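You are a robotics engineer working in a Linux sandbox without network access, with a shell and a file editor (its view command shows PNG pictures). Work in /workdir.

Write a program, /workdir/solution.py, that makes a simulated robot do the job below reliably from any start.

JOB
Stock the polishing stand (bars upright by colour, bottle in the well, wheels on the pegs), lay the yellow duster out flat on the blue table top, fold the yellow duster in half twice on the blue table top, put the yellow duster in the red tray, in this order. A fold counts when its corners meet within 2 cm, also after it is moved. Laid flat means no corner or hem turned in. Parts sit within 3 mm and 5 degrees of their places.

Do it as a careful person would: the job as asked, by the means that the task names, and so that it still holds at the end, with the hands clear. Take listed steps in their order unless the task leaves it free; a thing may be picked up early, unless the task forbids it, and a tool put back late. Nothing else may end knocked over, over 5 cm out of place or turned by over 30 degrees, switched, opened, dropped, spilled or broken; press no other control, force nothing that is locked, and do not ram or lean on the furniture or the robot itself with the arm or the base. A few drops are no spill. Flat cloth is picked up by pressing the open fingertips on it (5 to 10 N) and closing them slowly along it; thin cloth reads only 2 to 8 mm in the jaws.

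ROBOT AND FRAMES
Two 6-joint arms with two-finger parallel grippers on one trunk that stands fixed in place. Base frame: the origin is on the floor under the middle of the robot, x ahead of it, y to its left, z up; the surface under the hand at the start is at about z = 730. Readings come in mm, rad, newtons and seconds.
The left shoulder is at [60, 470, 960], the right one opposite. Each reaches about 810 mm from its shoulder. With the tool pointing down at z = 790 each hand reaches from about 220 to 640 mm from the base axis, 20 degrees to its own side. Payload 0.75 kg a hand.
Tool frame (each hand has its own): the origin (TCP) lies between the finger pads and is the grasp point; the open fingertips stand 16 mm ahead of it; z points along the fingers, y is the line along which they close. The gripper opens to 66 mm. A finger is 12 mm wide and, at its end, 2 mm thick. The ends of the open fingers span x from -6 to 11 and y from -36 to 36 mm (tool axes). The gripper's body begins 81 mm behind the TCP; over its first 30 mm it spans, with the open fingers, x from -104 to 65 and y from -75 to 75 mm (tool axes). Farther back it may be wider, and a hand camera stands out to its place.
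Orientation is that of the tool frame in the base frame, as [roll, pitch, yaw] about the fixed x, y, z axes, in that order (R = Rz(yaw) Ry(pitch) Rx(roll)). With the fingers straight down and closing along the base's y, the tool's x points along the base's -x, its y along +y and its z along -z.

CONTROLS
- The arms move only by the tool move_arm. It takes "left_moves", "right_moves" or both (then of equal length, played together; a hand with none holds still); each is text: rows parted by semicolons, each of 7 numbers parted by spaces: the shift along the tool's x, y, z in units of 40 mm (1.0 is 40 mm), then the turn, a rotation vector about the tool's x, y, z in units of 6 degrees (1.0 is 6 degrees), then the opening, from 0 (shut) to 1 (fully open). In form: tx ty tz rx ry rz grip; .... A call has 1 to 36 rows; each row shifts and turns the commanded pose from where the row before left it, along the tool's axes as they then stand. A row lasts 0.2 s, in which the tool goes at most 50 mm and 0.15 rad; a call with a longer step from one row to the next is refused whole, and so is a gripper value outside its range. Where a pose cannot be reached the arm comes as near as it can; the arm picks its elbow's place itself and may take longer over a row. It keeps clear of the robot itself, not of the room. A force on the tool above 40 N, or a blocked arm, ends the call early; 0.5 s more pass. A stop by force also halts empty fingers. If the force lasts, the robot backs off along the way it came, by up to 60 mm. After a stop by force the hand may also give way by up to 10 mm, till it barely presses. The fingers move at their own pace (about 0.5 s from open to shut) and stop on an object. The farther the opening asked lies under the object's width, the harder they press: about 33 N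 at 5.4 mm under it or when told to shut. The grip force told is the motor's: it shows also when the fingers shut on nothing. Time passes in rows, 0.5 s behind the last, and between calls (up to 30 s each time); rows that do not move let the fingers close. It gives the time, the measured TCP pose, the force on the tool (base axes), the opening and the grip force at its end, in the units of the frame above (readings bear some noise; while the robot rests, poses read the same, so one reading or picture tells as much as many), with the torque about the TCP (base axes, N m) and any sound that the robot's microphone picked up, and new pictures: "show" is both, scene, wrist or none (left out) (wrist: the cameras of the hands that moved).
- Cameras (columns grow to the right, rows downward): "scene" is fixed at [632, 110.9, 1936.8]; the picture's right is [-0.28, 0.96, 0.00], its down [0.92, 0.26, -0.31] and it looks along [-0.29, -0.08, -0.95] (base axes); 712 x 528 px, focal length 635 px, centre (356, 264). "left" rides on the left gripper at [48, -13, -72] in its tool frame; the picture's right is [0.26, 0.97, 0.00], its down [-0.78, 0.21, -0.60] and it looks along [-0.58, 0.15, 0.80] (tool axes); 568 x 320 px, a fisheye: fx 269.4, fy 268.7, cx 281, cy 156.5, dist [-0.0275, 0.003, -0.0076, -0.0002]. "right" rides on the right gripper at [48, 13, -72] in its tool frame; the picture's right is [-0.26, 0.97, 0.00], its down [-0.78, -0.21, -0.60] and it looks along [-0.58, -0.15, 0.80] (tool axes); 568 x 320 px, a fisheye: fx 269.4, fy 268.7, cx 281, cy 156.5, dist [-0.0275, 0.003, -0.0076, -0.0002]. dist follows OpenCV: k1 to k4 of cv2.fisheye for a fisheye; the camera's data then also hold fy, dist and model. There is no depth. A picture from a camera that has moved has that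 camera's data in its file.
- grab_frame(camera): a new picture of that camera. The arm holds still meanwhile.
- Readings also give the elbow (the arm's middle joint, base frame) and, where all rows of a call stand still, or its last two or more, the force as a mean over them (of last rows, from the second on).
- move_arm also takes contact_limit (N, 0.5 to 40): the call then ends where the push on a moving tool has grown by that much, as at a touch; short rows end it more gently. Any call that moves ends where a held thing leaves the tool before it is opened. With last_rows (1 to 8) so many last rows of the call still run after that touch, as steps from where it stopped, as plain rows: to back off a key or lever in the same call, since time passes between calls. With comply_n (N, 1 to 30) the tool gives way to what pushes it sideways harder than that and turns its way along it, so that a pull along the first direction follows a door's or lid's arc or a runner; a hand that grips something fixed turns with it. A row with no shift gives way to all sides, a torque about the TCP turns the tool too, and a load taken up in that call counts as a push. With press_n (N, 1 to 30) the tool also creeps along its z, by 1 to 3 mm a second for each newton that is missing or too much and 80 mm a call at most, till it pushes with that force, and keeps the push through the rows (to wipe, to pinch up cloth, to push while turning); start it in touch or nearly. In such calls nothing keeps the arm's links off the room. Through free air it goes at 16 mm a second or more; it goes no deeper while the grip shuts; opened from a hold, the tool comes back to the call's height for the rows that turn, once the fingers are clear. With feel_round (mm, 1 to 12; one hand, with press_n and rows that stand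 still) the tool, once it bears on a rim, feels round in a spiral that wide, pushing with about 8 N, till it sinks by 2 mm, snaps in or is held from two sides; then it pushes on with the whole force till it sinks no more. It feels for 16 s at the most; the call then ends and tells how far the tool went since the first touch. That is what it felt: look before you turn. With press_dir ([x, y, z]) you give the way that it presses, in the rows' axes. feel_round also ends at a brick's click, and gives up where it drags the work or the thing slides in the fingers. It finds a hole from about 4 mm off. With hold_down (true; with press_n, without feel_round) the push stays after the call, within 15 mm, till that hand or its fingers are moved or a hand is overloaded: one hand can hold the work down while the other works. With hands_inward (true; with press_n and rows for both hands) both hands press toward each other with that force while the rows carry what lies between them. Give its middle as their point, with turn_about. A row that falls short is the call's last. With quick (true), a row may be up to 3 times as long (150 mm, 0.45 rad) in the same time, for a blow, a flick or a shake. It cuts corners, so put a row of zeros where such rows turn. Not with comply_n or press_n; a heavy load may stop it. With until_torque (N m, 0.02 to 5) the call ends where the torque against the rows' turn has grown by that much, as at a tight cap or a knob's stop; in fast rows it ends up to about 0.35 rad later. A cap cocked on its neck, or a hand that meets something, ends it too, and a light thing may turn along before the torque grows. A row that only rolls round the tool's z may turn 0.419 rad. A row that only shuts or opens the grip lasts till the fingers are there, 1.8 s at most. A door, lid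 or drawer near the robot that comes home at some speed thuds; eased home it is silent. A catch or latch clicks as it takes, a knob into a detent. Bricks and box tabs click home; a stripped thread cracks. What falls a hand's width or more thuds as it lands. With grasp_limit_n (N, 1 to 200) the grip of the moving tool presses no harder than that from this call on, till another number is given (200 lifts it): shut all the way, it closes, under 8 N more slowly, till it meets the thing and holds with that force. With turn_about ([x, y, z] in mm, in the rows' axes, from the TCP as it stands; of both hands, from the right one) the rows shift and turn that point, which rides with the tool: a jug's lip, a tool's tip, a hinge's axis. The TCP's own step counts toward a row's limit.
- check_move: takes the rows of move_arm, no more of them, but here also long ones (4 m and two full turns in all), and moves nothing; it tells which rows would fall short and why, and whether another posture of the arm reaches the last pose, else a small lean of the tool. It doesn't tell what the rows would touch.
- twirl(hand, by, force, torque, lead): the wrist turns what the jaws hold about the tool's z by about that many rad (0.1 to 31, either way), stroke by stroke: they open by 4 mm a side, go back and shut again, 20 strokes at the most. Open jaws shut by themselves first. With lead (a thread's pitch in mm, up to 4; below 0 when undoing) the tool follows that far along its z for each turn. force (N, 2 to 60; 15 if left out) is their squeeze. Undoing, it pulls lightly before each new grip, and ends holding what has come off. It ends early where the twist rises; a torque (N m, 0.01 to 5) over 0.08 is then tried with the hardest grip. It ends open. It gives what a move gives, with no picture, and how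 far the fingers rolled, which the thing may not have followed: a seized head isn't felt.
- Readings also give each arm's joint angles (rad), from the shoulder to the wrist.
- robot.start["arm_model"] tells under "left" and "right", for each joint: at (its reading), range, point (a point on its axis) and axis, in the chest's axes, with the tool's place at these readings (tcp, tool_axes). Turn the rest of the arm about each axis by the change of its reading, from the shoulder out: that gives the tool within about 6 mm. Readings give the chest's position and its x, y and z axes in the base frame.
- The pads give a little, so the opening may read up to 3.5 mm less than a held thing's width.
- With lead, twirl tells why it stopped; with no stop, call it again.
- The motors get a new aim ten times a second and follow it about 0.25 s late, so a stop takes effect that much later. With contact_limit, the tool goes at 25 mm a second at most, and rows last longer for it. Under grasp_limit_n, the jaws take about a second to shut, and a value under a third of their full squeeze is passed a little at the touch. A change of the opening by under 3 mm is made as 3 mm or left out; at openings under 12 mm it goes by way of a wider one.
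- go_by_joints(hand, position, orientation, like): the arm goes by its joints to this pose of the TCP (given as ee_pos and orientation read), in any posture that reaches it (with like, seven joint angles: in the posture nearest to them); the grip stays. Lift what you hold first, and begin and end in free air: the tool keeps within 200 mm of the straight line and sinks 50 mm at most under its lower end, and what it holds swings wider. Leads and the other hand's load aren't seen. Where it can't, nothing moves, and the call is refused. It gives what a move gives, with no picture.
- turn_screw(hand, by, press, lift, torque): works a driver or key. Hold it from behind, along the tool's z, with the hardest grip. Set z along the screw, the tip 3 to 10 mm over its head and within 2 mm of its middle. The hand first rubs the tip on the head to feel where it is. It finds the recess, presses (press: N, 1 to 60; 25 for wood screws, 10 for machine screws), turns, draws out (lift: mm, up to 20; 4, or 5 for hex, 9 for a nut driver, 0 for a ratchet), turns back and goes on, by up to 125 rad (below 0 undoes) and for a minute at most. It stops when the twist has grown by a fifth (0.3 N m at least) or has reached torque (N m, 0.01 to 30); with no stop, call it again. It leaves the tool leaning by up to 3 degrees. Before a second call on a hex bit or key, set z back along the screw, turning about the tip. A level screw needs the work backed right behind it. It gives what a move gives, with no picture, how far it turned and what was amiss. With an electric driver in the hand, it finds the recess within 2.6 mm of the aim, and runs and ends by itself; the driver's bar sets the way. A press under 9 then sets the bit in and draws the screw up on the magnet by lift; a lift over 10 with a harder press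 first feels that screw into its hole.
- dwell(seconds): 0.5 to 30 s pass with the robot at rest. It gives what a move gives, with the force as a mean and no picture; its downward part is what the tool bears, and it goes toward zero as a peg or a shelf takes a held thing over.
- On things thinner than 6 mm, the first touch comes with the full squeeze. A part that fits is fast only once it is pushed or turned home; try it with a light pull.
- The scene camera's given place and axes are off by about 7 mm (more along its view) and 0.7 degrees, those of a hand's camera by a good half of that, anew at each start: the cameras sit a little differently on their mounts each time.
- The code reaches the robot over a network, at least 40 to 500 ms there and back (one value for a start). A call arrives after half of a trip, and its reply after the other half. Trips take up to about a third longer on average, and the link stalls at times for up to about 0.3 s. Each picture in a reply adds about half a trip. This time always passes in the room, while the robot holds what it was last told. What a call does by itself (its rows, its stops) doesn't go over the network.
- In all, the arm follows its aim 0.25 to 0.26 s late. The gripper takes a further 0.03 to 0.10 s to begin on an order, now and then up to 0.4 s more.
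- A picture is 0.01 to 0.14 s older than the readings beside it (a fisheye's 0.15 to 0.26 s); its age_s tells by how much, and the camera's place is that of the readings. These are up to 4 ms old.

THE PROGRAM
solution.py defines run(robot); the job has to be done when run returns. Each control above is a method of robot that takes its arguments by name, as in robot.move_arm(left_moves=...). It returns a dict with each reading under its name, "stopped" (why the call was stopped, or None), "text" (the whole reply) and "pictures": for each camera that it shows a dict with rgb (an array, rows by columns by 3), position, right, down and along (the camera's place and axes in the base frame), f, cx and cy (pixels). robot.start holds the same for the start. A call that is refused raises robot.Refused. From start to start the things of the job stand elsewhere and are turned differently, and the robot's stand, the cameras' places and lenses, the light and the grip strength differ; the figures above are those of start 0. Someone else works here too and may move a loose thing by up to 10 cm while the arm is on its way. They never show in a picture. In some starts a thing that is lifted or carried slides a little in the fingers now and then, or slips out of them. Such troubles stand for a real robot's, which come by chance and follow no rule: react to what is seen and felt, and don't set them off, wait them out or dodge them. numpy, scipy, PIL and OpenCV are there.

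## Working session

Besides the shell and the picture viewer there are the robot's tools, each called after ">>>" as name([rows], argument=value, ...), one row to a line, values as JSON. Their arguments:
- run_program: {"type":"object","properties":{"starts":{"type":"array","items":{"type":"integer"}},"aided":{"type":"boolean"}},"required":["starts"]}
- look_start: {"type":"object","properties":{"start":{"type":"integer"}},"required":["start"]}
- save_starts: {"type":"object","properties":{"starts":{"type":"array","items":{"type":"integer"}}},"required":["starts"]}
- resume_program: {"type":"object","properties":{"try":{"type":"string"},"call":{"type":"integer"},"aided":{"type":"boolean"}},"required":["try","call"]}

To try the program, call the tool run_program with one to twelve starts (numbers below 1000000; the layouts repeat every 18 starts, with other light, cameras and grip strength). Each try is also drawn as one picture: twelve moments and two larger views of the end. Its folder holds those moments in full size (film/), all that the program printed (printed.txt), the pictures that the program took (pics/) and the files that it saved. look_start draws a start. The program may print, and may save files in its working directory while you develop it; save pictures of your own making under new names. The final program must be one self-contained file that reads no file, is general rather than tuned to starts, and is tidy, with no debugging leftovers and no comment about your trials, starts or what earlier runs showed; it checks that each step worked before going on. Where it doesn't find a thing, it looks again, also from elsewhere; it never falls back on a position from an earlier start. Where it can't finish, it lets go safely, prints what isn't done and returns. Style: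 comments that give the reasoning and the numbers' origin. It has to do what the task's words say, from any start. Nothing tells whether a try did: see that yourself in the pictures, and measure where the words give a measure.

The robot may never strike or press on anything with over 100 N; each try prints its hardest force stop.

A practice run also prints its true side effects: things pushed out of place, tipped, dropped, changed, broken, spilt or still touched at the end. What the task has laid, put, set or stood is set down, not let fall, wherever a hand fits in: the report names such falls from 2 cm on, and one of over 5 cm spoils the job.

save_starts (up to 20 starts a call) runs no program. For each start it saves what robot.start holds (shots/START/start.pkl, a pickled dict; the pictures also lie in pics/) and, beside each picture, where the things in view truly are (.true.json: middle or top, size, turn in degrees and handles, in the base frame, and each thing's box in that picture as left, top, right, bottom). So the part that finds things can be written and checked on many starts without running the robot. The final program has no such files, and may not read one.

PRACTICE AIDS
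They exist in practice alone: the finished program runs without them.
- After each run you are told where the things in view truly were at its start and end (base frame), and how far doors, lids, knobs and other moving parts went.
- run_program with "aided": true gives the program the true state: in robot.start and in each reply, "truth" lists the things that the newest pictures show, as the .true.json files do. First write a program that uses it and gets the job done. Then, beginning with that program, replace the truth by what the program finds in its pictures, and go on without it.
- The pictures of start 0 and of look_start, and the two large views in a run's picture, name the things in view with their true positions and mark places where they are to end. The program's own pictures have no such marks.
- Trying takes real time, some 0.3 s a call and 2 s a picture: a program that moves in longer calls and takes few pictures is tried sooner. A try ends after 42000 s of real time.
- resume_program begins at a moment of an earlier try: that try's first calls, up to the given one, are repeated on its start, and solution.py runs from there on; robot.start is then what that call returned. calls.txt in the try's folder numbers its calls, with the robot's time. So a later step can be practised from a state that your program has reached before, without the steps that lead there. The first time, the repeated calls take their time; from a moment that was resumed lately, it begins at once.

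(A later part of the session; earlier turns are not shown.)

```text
truly, parts that move: brown spares box left lid wing turns from 90 (shut) to 0 (open) degrees: 0 at the start, 0 to 0 on the way, 0 at the end; brown spares box lid turns from 90 (shut) to 0 (open) degrees: 0 at the start, 0 to 0 on the way, 0 at the end; brown spares box left back ear turns from 90 (shut) to 0 (open) degrees: 0 at the start, 0 to 0 on the way, 0 at the end; brown spares box lid flap turns from 90 (shut) to 0 (open) degrees: 0 at the start, 0 to 0 on the way, 0 at the end; brown spares box back wall turns from 90 (shut) to 0 (open) degrees: -0 at the start, -0 to -0 on the way, -0 at the end; brown spares box right lid wing turns from 90 (shut) to 0 (open) degrees: 0 at the start, 0 to 0 on the way, 0 at the end; brown spares box right back ear turns from 90 (shut) to 0 (open) degrees: 0 at the start, 0 to 0 on the way, 0 at the end; brown spares box left side turns from 90 (shut) to 0 (open) degrees: 0 at the start, 0 to 0 on the way, 0 at the end
The duster came out untidy, and is spread anew.
The duster came out untidy, and is spread anew.

start 273: the program ran to its end; ended at 3713 s after 1259 calls; force stops 3, the hardest at 51 N; side effects: none; picture: runs/181_start273/film.png
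truly, at the start (base frame, mm): compound bar middle [408.0, 40.0, 766.0], turned 84.0 degrees; compound bar middle [397.0, -142.0, 766.0], turned -137.0 degrees; compound bar middle [400.0, 148.0, 766.0], turned -72.0 degrees; felt wheel middle [334.0, 76.0, 739.0], turned -101.0 degrees; felt wheel middle [392.0, -36.0, 739.0], turned 82.0 degrees; felt wheel middle [315.0, -138.0, 739.0], turned 66.0 degrees; polish bottle middle [335.0, -211.0, 770.0], turned -4.0 degrees; yellow duster middle [527.0, 267.0, 745.0], its own corners [[549.0, 228.0, 731.0], [515.0, 124.0, 733.0], [478.0, 260.0, 764.0], [602.0, 371.0, 731.0]], 30% lying open; blue table top top [493.0, 230.0, 730.0], turned 90.0 degrees; red tray top [450.0, 525.0, 734.0], turned 90.0 degrees; red tray middle [450.0, 525.0, 742.0], turned -90.0 degrees
truly, at the end (base frame, mm): compound bar middle [562.0, 8.0, 774.0], turned 91.0 degrees; compound bar middle [562.0, -52.0, 774.0], turned 90.0 degrees; compound bar middle [562.0, -112.0, 774.0], turned -89.0 degrees; felt wheel middle [500.0, 4.0, 747.0], turned -138.0 degrees; felt wheel middle [500.0, -79.0, 747.0], turned 40.0 degrees; felt wheel middle [499.0, -164.0, 747.0], turned 29.0 degrees; polish bottle middle [561.0, -180.0, 778.0], turned 0.0 degrees; yellow duster middle [528.0, 303.0, 739.0], its own corners [[669.0, 303.0, 739.0], [588.0, 299.0, 747.0], [375.0, 217.0, 740.0], [551.0, 310.0, 731.0]], 32% lying open; blue table top top [493.0, 230.0, 730.0], turned 90.0 degrees; red tray top [450.0, 525.0, 734.0], turned 90.0 degrees; brown spares box left back ear middle [322.0, -645.0, 731.0], turned to 0.0 degrees (shut 90.0, open 0.0); brown spares box left lid wing middle [332.0, -535.0, 731.0], turned to 0.0 degrees (shut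 90.0, open 0.0); brown spares box left side middle [321.0, -757.0, 731.0], turned to 0.0 degrees (shut 90.0, open 0.0); brown spares box back wall middle [428.0, -645.0, 731.0], turned to -0.0 degrees (shut 90.0, open 0.0); brown spares box lid middle [428.0, -538.0, 731.0], turned to 0.0 degrees (shut 90.0, open 0.0); brown spares box middle [428.0, -757.0, 731.0], turned 0.0 degrees
truly, parts that move: brown spares box left back ear turns from 90 (shut) to 0 (open) degrees: 0 at the start, 0 to 0 on the way, 0 at the end; brown spares box left lid wing turns from 90 (shut) to 0 (open) degrees: 0 at the start, 0 to 0 on the way, 0 at the end; brown spares box left side turns from 90 (shut) to 0 (open) degrees: 0 at the start, 0 to 0 on the way, 0 at the end; brown spares box back wall turns from 90 (shut) to 0 (open) degrees: -0 at the start, -0 to -0 on the way, -0 at the end; brown spares box lid turns from 90 (shut) to 0 (open) degrees: 0 at the start, 0 to 0 on the way, 0 at the end; brown spares box lid flap turns from 90 (shut) to 0 (open) degrees: 0 at the start, 0 to 0 on the way, 0 at the end; brown spares box right lid wing turns from 90 (shut) to 0 (open) degrees: 0 at the start, 0 to 0 on the way, 0 at the end; brown spares box right back ear turns from 90 (shut) to 0 (open) degrees: 0 at the start, 0 to 0 on the way, 0 at the end
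The duster came out untidy, and is spread anew.
TIME CUT-OFF
Not done: folding the duster and putting it in the tray (it would not come to lie flat, or not fold neatly).

start 274: the program ran to its end; ended at 1857 s after 697 calls; force stops 0; side effects: none; picture: runs/181_start274/film.png
truly, at the start (base frame, mm): compound bar middle [313.0, -194.0, 766.0], turned -53.0 degrees; compound bar middle [411.0, -243.0, 766.0], turned 65.0 degrees; compound bar middle [345.0, 22.0, 766.0], turned -35.0 degrees; felt wheel middle [321.0, -43.0, 739.0], turned -92.0 degrees; felt wheel middle [394.0, -142.0, 739.0], turned 127.0 degrees; felt wheel middle [308.0, -267.0, 739.0], turned -152.0 degrees; polish bottle middle [435.0, -299.0, 770.0], turned -135.0 degrees; yellow duster middle [404.0, 155.0, 745.0], its own corners [[432.0, 129.0, 731.0], [417.0, 13.0, 736.0], [339.0, 176.0, 763.0], [452.0, 263.0, 731.0]], 30% lying open; blue table top top [493.0, 130.0, 730.0], turned 90.0 degrees; red tray top [450.0, 425.0, 734.0], turned 90.0 degrees; red tray middle [450.0, 425.0, 742.0], turned -90.0 degrees
truly, at the end (base frame, mm): compound bar middle [561.0, -92.0, 774.0], turned 90.0 degrees; compound bar middle [563.0, -151.0, 774.0], turned 90.0 degrees; compound bar middle [561.0, -213.0, 774.0], turned 90.0 degrees; felt wheel middle [500.0, -180.0, 747.0], turned -133.0 degrees; felt wheel middle [501.0, -264.0, 747.0], turned 101.0 degrees; felt wheel middle [500.0, -96.0, 747.0], turned 180.0 degrees; polish bottle middle [560.0, -279.0, 778.0], turned -113.0 degrees; yellow duster middle [454.0, 430.0, 738.0], its own corners [[526.0, 362.0, 746.0], [526.0, 363.0, 737.0], [518.0, 358.0, 736.0], [520.0, 361.0, 735.0]], 26%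 lying open; blue table top top [493.0, 130.0, 730.0], turned 90.0 degrees; red tray top [450.0, 425.0, 734.0], turned 90.0 degrees; brown spares box left lid wing middle [332.0, -635.0, 731.0], turned to 0.0 degrees (shut 90.0, open 0.0); brown spares box left back ear middle [322.0, -745.0, 731.0], turned to 0.0 degrees (shut 90.0, open 0.0); white tray middle [192.0, 732.0, 740.0], turned 0.0 degrees; brown spares box lid middle [428.0, -638.0, 731.0], turned to 0.0 degrees (shut 90.0, open 0.0); brown spares box lid flap middle [428.0, -537.0, 731.0], turned to 0.0 degrees (shut 90.0, open 0.0); brown spares box back wall middle [428.0, -745.0, 731.0], turned to -0.0 degrees (shut 90.0, open 0.0)
truly, parts that move: brown spares box left lid wing turns from 90 (shut) to 0 (open) degrees: 0 at the start, 0 to 0 on the way, 0 at the end; brown spares box left back ear turns from 90 (shut) to 0 (open) degrees: 0 at the start, 0 to 0 on the way, 0 at the end; brown spares box lid turns from 90 (shut) to 0 (open) degrees: 0 at the start, 0 to 0 on the way, 0 at the end; brown spares box lid flap turns from 90 (shut) to 0 (open) degrees: 0 at the start, 0 to 0 on the way, 0 at the end; brown spares box back wall turns from 90 (shut) to 0 (open) degrees: -0 at the start, -0 to -0 on the way, -0 at the end; brown spares box right lid wing turns from 90 (shut) to 0 (open) degrees: 0 at the start, 0 to 0 on the way, 0 at the end; brown spares box left side turns from 90 (shut) to 0 (open) degrees: 0 at the start, 0 to 0 on the way, 0 at the end
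The duster came out untidy, and is spread anew.

start 275: the program ran to its end; ended at 3820 s after 1347 calls; force stops 0; side effects: none; picture: runs/181_start275/film.png
truly, at the start (base frame, mm): compound bar middle [318.0, -245.0, 766.0], turned -79.0 degrees; compound bar middle [332.0, -351.0, 766.0], turned 146.0 degrees; compound bar middle [345.0, -90.0, 766.0], turned 83.0 degrees; felt wheel middle [267.0, -38.0, 739.0], turned -105.0 degrees; felt wheel middle [268.0, -180.0, 739.0], turned -95.0 degrees; felt wheel middle [254.0, -360.0, 739.0], turned 106.0 degrees; polish bottle middle [379.0, -293.0, 770.0], turned -7.0 degrees; yellow duster middle [478.0, 50.0, 744.0], its own corners [[484.0, 11.0, 731.0], [457.0, -85.0, 732.0], [430.0, 81.0, 763.0], [550.0, 176.0, 731.0]], 30% lying open; blue table top top [442.0, 30.0, 730.0], turned 90.0 degrees; red tray top [400.0, 325.0, 734.0], turned 90.0 degrees; red tray middle [400.0, 325.0, 742.0], turned -90.0 degrees
truly, at the end (base frame, mm): compound bar middle [512.0, -192.0, 774.0], turned -91.0 degrees; compound bar middle [512.0, -251.0, 774.0], turned -89.0 degrees; compound bar middle [512.0, -312.0, 774.0], turned 90.0 degrees; felt wheel middle [450.0, -196.0, 747.0], turned -98.0 degrees; felt wheel middle [450.0, -364.0, 747.0], turned -128.0 degrees; felt wheel middle [450.0, -280.0, 747.0], turned 91.0 degrees; polish bottle middle [511.0, -380.0, 778.0], turned 19.0 degrees; yellow duster middle [376.0, 26.0, 736.0], its own corners [[446.0, -39.0, 731.0], [439.0, -36.0, 749.0], [445.0, -46.0, 748.0], [442.0, -36.0, 740.0]], 25% lying open; blue table top top [442.0, 30.0, 730.0], turned 90.0 degrees; red tray top [400.0, 325.0, 734.0], turned 90.0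 degrees; brown spares box left lid wing middle [282.0, -735.0, 731.0], turned to 0.0 degrees (shut 90.0, open 0.0); brown spares box lid flap middle [378.0, -636.0, 731.0], turned to 0.0 degrees (shut 90.0, open 0.0); brown spares box lid middle [378.0, -738.0, 731.0], turned to 0.0 degrees (shut 90.0, open 0.0); white tray middle [142.0, 632.0, 740.0], turned 0.0 degrees; brown spares box left back ear middle [272.0, -845.0, 731.0], turned to 0.0 degrees (shut 90.0, open 0.0); brown spares box right lid wing middle [475.0, -735.0, 731.0], turned to 0.0 degrees (shut 90.0, open 0.0)
truly, parts that move: brown spares box left lid wing turns from 90 (shut) to 0 (open) degrees: 0 at the start, 0 to 0 on the way, 0 at the end; brown spares box lid flap turns from 90 (shut) to 0 (open) degrees: 0 at the start, 0 to 0 on the way, 0 at the end; brown spares box lid turns from 90 (shut) to 0 (open) degrees: 0 at the start, 0 to 0 on the way, 0 at the end; brown spares box left back ear turns from 90 (shut) to 0 (open) degrees: 0 at the start, 0 to 0 on the way, 0 at the end; brown spares box right lid wing turns from 90 (shut) to 0 (open) degrees: 0 at the start, 0 to 0 on the way, 0 at the end; brown spares box back wall turns from 90 (shut) to 0 (open) degrees: -0 at the start, -0 to -0 on the way, -0 at the end; brown spares box left side turns from 90 (shut) to 0 (open) degrees: 0 at the start, 0 to 0 on the way, 0 at the end; brown spares box right back ear turns from 90 (shut) to 0 (open) degrees: 0 at the start, 0 to 0 on the way, 0 at the end
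The duster came out untidy, and is spread anew.
The duster came out untidy, and is spread anew.
The duster came out untidy, and is spread anew.
The duster came out untidy, and is spread anew.
Not done: folding the duster and putting it in the tray (TIME CUT-OFF).

start 276: the program ran to its end; ended at 3645 s after 1168 calls; force stops 0; side effects: none; picture: runs/181_start276/film.png
truly, at the start (base frame, mm): compound bar middle [270.0, -117.0, 766.0], turned 112.0 degrees; compound bar middle [383.0, -218.0, 766.0], turned -3.0 degrees; compound bar middle [321.0, 54.0, 766.0], turned -34.0 degrees; felt wheel middle [253.0, 27.0, 739.0], turned -88.0 degrees; felt wheel middle [256.0, -198.0, 739.0], turned 69.0 degrees; felt wheel middle [274.0, -278.0, 739.0], turned 18.0 degrees; polish bottle middle [344.0, -303.0, 770.0], turned 123.0 degrees; yellow duster middle [466.0, 169.0, 747.0], its own corners [[489.0, 139.0, 731.0], [419.0, 60.0, 762.0], [417.0, 203.0, 785.0], [535.0, 276.0, 731.0]], 24% lying open; blue table top top [442.0, 130.0, 730.0], turned 90.0 degrees; red tray top [400.0, 425.0, 734.0], turned 90.0 degrees; red tray middle [400.0, 425.0, 742.0], turned -90.0 degrees
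truly, at the end (base frame, mm): compound bar middle [512.0, -92.0, 774.0], turned 88.0 degrees; compound bar middle [513.0, -151.0, 774.0], turned 90.0 degrees; compound bar middle [512.0, -212.0, 774.0], turned 90.0 degrees; felt wheel middle [450.0, -264.0, 747.0], turned 141.0 degrees; felt wheel middle [450.0, -179.0, 747.0], turned 57.0 degrees; felt wheel middle [450.0, -96.0, 747.0], turned -59.0 degrees; polish bottle middle [511.0, -280.0, 778.0], turned 158.0 degrees; yellow duster middle [393.0, 125.0, 733.0], its own corners [[549.0, -5.0, 734.0], [515.0, 277.0, 747.0], [235.0, 251.0, 740.0], [267.0, -23.0, 735.0]], 92% lying open; blue table top top [442.0, 130.0, 730.0], turned 90.0 degrees; red tray top [400.0, 428.0, 734.0], turned 89.0 degrees; brown spares box left lid wing middle [282.0, -635.0, 731.0], turned to 0.0 degrees (shut 90.0, open 0.0); brown spares box lid middle [378.0, -638.0, 731.0], turned to 0.0 degrees (shut 90.0, open 0.0); brown spares box left back ear middle [272.0, -745.0, 731.0], turned to 0.0 degrees (shut 90.0, open 0.0); brown spares box lid flap middle [378.0, -536.0, 731.0], turned to 0.0 degrees (shut 90.0, open 0.0); brown spares box back wall middle [378.0, -745.0, 731.0], turned to -0.0 degrees (shut 90.0, open 0.0); white tray middle [142.0, 732.0, 740.0], turned 0.0 degrees
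truly, parts that move: brown spares box left lid wing turns from 90 (shut) to 0 (open) degrees: 0 at the start, 0 to 0 on the way, 0 at the end; brown spares box lid turns from 90 (shut) to 0 (open) degrees: 0 at the start, 0 to 0 on the way, 0 at the end; brown spares box left back ear turns from 90 (shut) to 0 (open) degrees: 0 at the start, 0 to 0 on the way, 0 at the end; brown spares box lid flap turns from 90 (shut) to 0 (open) degrees: 0 at the start, 0 to 0 on the way, 0 at the end; brown spares box back wall turns from 90 (shut) to 0 (open) degrees: -0 at the start, -0 to -0 on the way, -0 at the end; brown spares box right lid wing turns from 90 (shut) to 0 (open) degrees: 0 at the start, 0 to 0 on the way, 0 at the end; brown spares box left side turns from 90 (shut) to 0 (open) degrees: 0 at the start, 0 to 0 on the way, 0 at the end; brown spares box right back ear turns from 90 (shut) to 0 (open) degrees: 0 at the start, 0 to 0 on the way, 0 at the end
The duster came out untidy, and is spread anew.
The duster came out untidy, and is spread anew.
TIME CUT-OFF
Not done: folding the duster and putting it in the tray (it would not come to lie flat, or not fold neatly).

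start 277: the program ran to its end; ended at 3841 s after 1416 calls; force stops 0; side effects: none; picture: runs/181_start277/film.png
truly, at the start (base frame, mm): compound bar middle [200.0, -67.0, 766.0], turned -53.0 degrees; compound bar middle [324.0, -287.0, 766.0], turned -116.0 degrees; compound bar middle [327.0, -80.0, 766.0], turned -99.0 degrees; felt wheel middle [246.0, 30.0, 739.0], turned -53.0 degrees; felt wheel middle [318.0, -196.0, 739.0], turned 88.0 degrees; felt wheel middle [236.0, -333.0, 739.0], turned 119.0 degrees; polish bottle middle [335.0, -372.0, 770.0], turned 44.0 degrees; yellow duster middle [428.0, 96.0, 746.0], its own corners [[445.0, 62.0, 731.0], [417.0, -46.0, 733.0], [407.0, 166.0, 766.0], [493.0, 189.0, 731.0]], 31% lying open; blue table top top [393.0, 80.0, 730.0], turned 90.0 degrees; red tray top [350.0, 375.0, 734.0], turned 90.0 degrees; brown spares box lid flap middle [328.0, -587.0, 731.0], turned to 0.0 degrees (shut 90.0, open 0.0); brown spares box right lid wing middle [424.0, -685.0, 731.0], turned to 0.0 degrees (shut 90.0, open 0.0); brown spares box lid middle [328.0, -688.0, 731.0], turned to 0.0 degrees (shut 90.0, open 0.0); brown spares box left lid wing middle [232.0, -685.0, 731.0], turned to 0.0 degrees (shut 90.0, open 0.0); red tray middle [350.0, 375.0, 742.0], turned -90.0 degrees; brown spares box right back ear middle [434.0, -795.0, 731.0], turned to 0.0 degrees (shut 90.0, open 0.0)
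truly, at the end (base frame, mm): compound bar middle [462.0, -142.0, 774.0], turned -89.0 degrees; compound bar middle [462.0, -202.0, 774.0], turned -89.0 degrees; compound bar middle [462.0, -263.0, 774.0], turned -90.0 degrees; felt wheel middle [399.0, -146.0, 747.0], turned 154.0 degrees; felt wheel middle [401.0, -314.0, 747.0], turned 51.0 degrees; felt wheel middle [400.0, -230.0, 747.0], turned -105.0 degrees; polish bottle middle [461.0, -330.0, 778.0], turned 71.0 degrees; yellow duster middle [392.0, 81.0, 734.0], its own corners [[261.0, 227.0, 731.0], [270.0, -35.0, 747.0], [526.0, -75.0, 732.0], [541.0, 211.0, 731.0]], 88% lying open; blue table top top [393.0, 80.0, 730.0], turned 90.0 degrees; red tray top [352.0, 380.0, 734.0], turned 90.0 degrees; brown spares box left lid wing middle [232.0, -685.0, 731.0], turned to 0.0 degrees (shut 90.0, open 0.0); brown spares box lid flap middle [328.0, -587.0, 731.0], turned to 0.0 degrees (shut 90.0, open 0.0); brown spares box lid middle [328.0, -688.0, 731.0], turned to 0.0 degrees (shut 90.0, open 0.0); brown spares box right lid wing middle [424.0, -685.0, 731.0], turned to 0.0 degrees (shut 90.0, open 0.0); brown spares box left back ear middle [222.0, -795.0, 731.0], turned to 0.0 degrees (shut 90.0, open 0.0); brown spares box back wall middle [328.0, -795.0, 731.0], turned to -0.0 degrees (shut 90.0, open 0.0)
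truly, parts that move: brown spares box lid flap turns from 90 (shut) to 0 (open) degrees: 0 at the start, 0 to 0 on the way, 0 at the end; brown spares box right lid wing turns from 90 (shut) to 0 (open) degrees: 0 at the start, 0 to 0 on the way, 0 at the end; brown spares box lid turns from 90 (shut) to 0 (open) degrees: 0 at the start, 0 to 0 on the way, 0 at the end; brown spares box left lid wing turns from 90 (shut) to 0 (open) degrees: 0 at the start, 0 to 0 on the way, 0 at the end; brown spares box right back ear turns from 90 (shut) to 0 (open) degrees: 0 at the start, 0 to 0 on the way, 0 at the end; brown spares box left back ear turns from 90 (shut) to 0 (open) degrees: 0 at the start, 0 to 0 on the way, 0 at the end; brown spares box back wall turns from 90 (shut) to 0 (open) degrees: -0 at the start, -0 to -0 on the way, -0 at the end
The duster came out untidy, and is spread anew.
The duster came out untidy, and is spread anew.
The duster came out untidy, and is spread anew.
The duster came out untidy, and is spread anew.
TIME CUT-OFF
Not done: folding the duster and putting it in the tray (it would not come to lie flat, or not fold neatly).
```

```bash
cd /workdir && cp /tmp/clean_179.py solution.py; python3 - <<'E'
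import glob,re
for d in sorted(glob.glob('/workdir/runs/181_*')):
    o=[]
    try: L=open(d+'/out.txt').read().split('\n')
    except Exception as e: print(d,e); continue
    for l in L:
        w=l.split()
        if not w: continue
        t=int(w[0][1:-1])//60
        if w[1]=='MOVE': o.append(w[2])
        elif w[1]=='STEP': o.append(' '+{'fold_first':'F1@%d'%t,'fold_second':'F2','into_tray':'TR'}[w[2]])
        elif w[1]=='GAP': o.append('<%s>'%w[3])
        elif w[1]=='UNFOLD': o.append(' u(%s) '%w[2])
        else: o.append(' [%s %s@%d] '%(w[1],w[2][:4],t))
    print(d[-3:],''.join(o))
E
```

```text
266  [DONE the@2]  [DONE stoc@6] TWTRWTRRWL F1@18<9><20> F2<25> u(283) L F1@28<1><1> F2<39> u(275)  F1@35<10><9> F2<17> u(268) IWTLWILTTTTTTWRWILFILI F1@70<19><8> F2<47> u(239) WLILI F1@82<36> u(227) L F1@89<7><5> F2<23> u(219)  [UNDONE fold@96]  [DONE stoc@96] 
267  [DONE the@1]  [DONE stoc@6] TFWILIOIWILIOILI F1@25<2><3> F2 u(277) TTRWWWLI F1@43<6><1> F2 F2<12> TR<15> [DONE fold@47]  [DONE stoc@47] 
268  [DONE the@2]  [DONE stoc@7] TFWLILLFLFWLTTTTRWLI F1@37<3><10> F2<12> TR<33> u(273) RTTTWTTWLFLILFI F1@64<7><1> F2<18> u(251) TTTWWILIOIWFLILIOILI [UNDONE fold@93]  [DONE stoc@93] 
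269  [DONE the@2]  [DONE stoc@8] TTRTTTRWTRWWTTWFIWTTRTFRLI F1@32<13><5> F2<16> u(267) FIRITRTTRWFIWTRWILIORITRTTRWIFRLI F1@74<5><2> F2<39> u(227) FRTTTTTTT [UNDONE fold@93]  [DONE stoc@93] 
270  [DONE the@2]  [DONE stoc@6] TTTWTWLI F1@16<15><1> F2<7> TR<7> [DONE fold@20]  [DONE stoc@20] 
271  [DONE the@2]  [DONE stoc@6] TWLL F1@14<4><2> F2<7> TR<21> u(289) TTWFIWRWILIFILIOIL F1@39<17><2> F2<8> TR<9> [DONE fold@43]  [DONE stoc@43] 
272  [DONE the@2]  [DONE stoc@7] TWRRL F1@14<1><1> F2 F2 u(288) TWRRWTTTRWLFILILI F1@40<14><19> F2<41> u(263) IWTRLILIFIWI F1@62<18><21> F2<9> TR<16> [DONE fold@66]  [DONE stoc@66] 
273  [DONE the@2]  [DONE stoc@8] TTWWFRFIRIWFRTWFWFLILIOILI F1@39<7><10> F2<50> u(267) RWTTTRRTWRTWRWTRTTRTTWRRTTWFTRWTRWRFIFIWTWTT [UNDONE fold@93]  [DONE stoc@93] 
274  [DONE the@2]  [DONE stoc@6] TWLLTWLLI F1@18<4><2> F2<18> u(285) WTWILWWOIWTTTLI F1@43<18><0> F2<9> TR<12> [DONE fold@46]  [DONE stoc@47] 
275  [DONE the@2]  [DONE stoc@6] TWLILIOILI F1@17<4><1> F2<6> TR<30> u(283) TWTTW F1@29<2><14> F2<18> u(272) FILILTTTRTTTTWTWTRTTRTWWILILIOILI F1@81<23> u(232) ILI F1@90<3><4> F2<17> [UNDONE fold@93]  [DONE stoc@93] 
276  [DONE the@2]  [DONE stoc@7] TTWTWWTTWWRTWRL F1@28<21><3> F2<13> TR u(278) TTTRWTRTWTWRLILIOILI F1@60<2><17> F2<24> u(251) WWWTWRWRTTTTWFIWL [UNDONE fold@93]  [DONE stoc@93] 
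277  [DONE the@1]  [DONE stoc@7] TWFWFLI F1@18<17><2> F2 F2<17> u(286) I F1@27<52> u(278)  F1@32<14><4> F2<4> TR<20> u(271) TTRWTLWWWTTTTTTWWTTTTTWTTWTWWWILIOILILIOILI F1@91 u(218)  [UNDONE fold@95]  [DONE stoc@95] 
```

```bash
cd /workdir && python3 - <<'E'
import ast
s=open('/tmp/clean_179.py').read(); t=s
def brk(start, at, col_after):
    """break the line that contains `start` before `at`, aligned after `col_after`"""
    global t
    L=t.split('\n'); i=[k for k,l in enumerate(L) if start in l and at in l and len(l)>136]
    assert len(i)==1,(start,i); l=L[i[0]]; c=l.index(col_after)+len(col_after); p=l.rindex(at)
    L[i[0]]=l[:p].rstrip()+'\n'+' '*c+l[p:]; t='\n'.join(L)
brk('((0, 0, 0), (5, 0, 0)','(2, 0, 10), (2','(')
brk('fit = least_squares(lambda v: v[0]','loss="cauchy"','least_squares(')
brk('reaching(arm, (x, y, z) + side','turn / 200 - side','reaching(')
brk('whole = all(self.close_look','for corner, out in','all(')
brk('outline, ends = ((points','for points in','= (')
brk('for arm, flip, turn, lean, first in','range(-36, 37, 9)','product(')
brk('self.play({arm: [arm.pose.moved((-width / 2','dict.fromkeys','play(')
brk('self.play({arm: through([arm.pose, *(levelled','for height in','*(')
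brk('last = max(pitch for','if pitch == -30','max(')
t=t.replace("LAYER * (1 + angle / 90)), heading / DEG, 0, np.interp","LAYER * (1 + angle / 90)),\n                     heading / DEG, 0, np.interp")
t=t.replace("            askew = rot(offs[first] * max(0.0, 1 - k / max(12, 0.6 * calm_rows)))     # what the hand is turned otherwise goes out on the way",
 "            # What the hand is turned otherwise goes out on the way.\n            askew = rot(offs[first] * max(0.0, 1 - k / max(12, 0.6 * calm_rows)))")
t=t.replace('letter, move = ("S", lambda: self.stretch(cloth)) if flat else self.next_move(cloth, done, (cloth.area - area) / SIDE ** 2)',
 'letter, move = (("S", lambda: self.stretch(cloth)) if flat\n                                else self.next_move(cloth, done, (cloth.area - area) / SIDE ** 2))')
t=t.replace("offsets = (depths[:, None, None] + slopes[:, None] * steps)[..., None] * np.r_[inward, 0] + (26 + steps[:, None]) * np.r_[along, 0]",
 "offsets = ((depths[:, None, None] + slopes[:, None] * steps)[..., None] * np.r_[inward, 0]\n                   + (26 + steps[:, None]) * np.r_[along, 0])")
assert ast.dump(ast.parse(s))==ast.dump(ast.parse(t))
open('solution.py','w').write(t); print('same code as tested')
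import numpy as np
for n,c in {267:[[476,258,739],[471,262,738],[472,275,741],[434,285,738]],270:[[521,304,747],[523,299,737],[516,301,736],[513,305,735]],271:[[467,263,743],[465,258,739],[467,257,737],[463,261,735]],272:[[466,364,740],[472,376,743],[459,358,748],[466,379,737]],274:[[526,362,746],[526,363,737],[518,358,736],[520,361,735]]}.items():
    c=np.array(c); print(n,np.linalg.norm(c[:,None]-c,axis=2).max().round())
import cv2,glob
rows=[]
for n in (270,271,274):
    d='runs/181_start%d/pics/'%n
    rows.append(np.hstack([cv2.resize(cv2.imread(max(glob.glob(d+'*_%s.png'%k),key=lambda f:int(f.split('/')[-1].split('_')[0]))),(w,320)) for k,w in (('scene',432),('right',568))]))
cv2.imwrite('/tmp/v.png',np.vstack(rows))
E
python3 dev/undefined.py solution.py; grep -nE "open\(|truth|note\(|dbg|pickle|import time|_LIMIT" solution.py; tail -9 solution.py
```

```text
same code as tested
267 50.0
270 14.0
271 9.0
272 25.0
274 13.0
unused top []
unused attrs []
longest 139 over130 12


def run(robot):
    worker = Worker(robot)
    if worker.attempt(worker.survey, "the whole job"):
        stocked = worker.attempt(worker.stock, "stocking the stand")
        worker.attempt(worker.see_to_duster, "folding the duster and putting it in the tray")
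        if stocked:                     # the duster has been swung about beside the stand, so that is checked once more
            worker.attempt(worker.stock, "stocking the stand")
```

View /tmp/v.png

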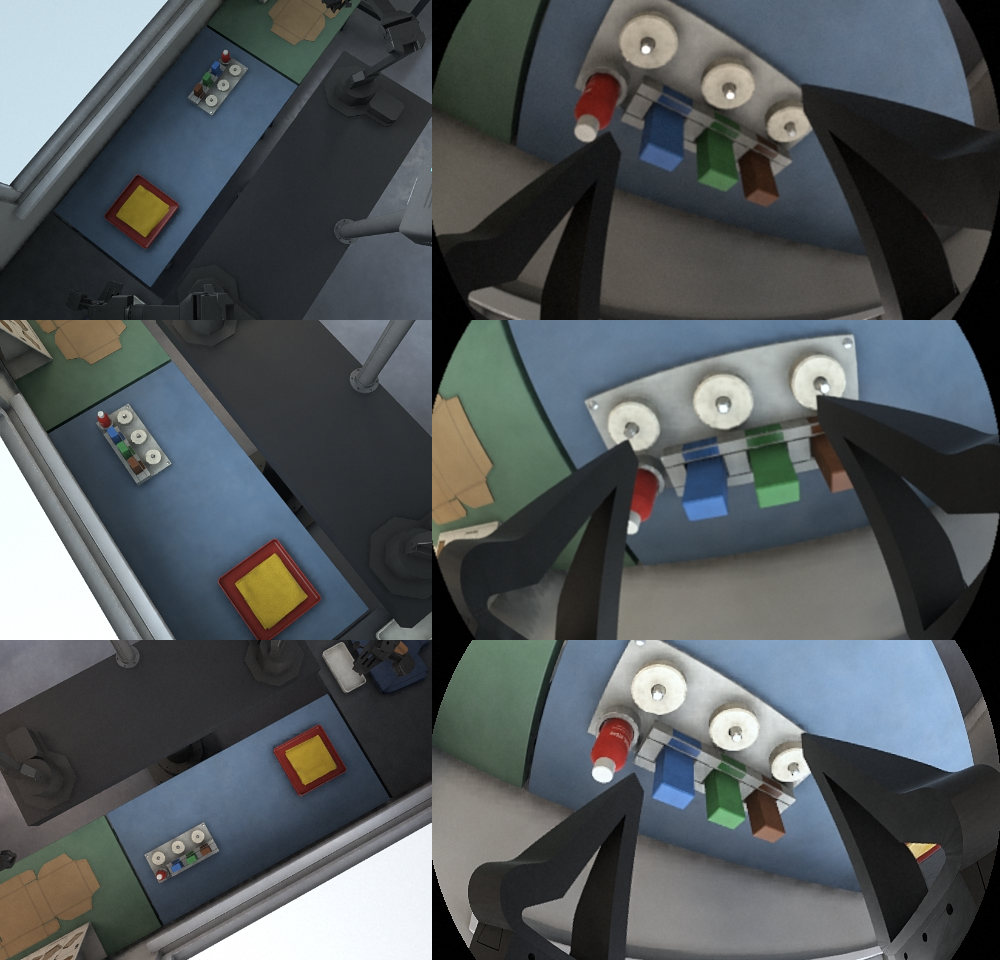

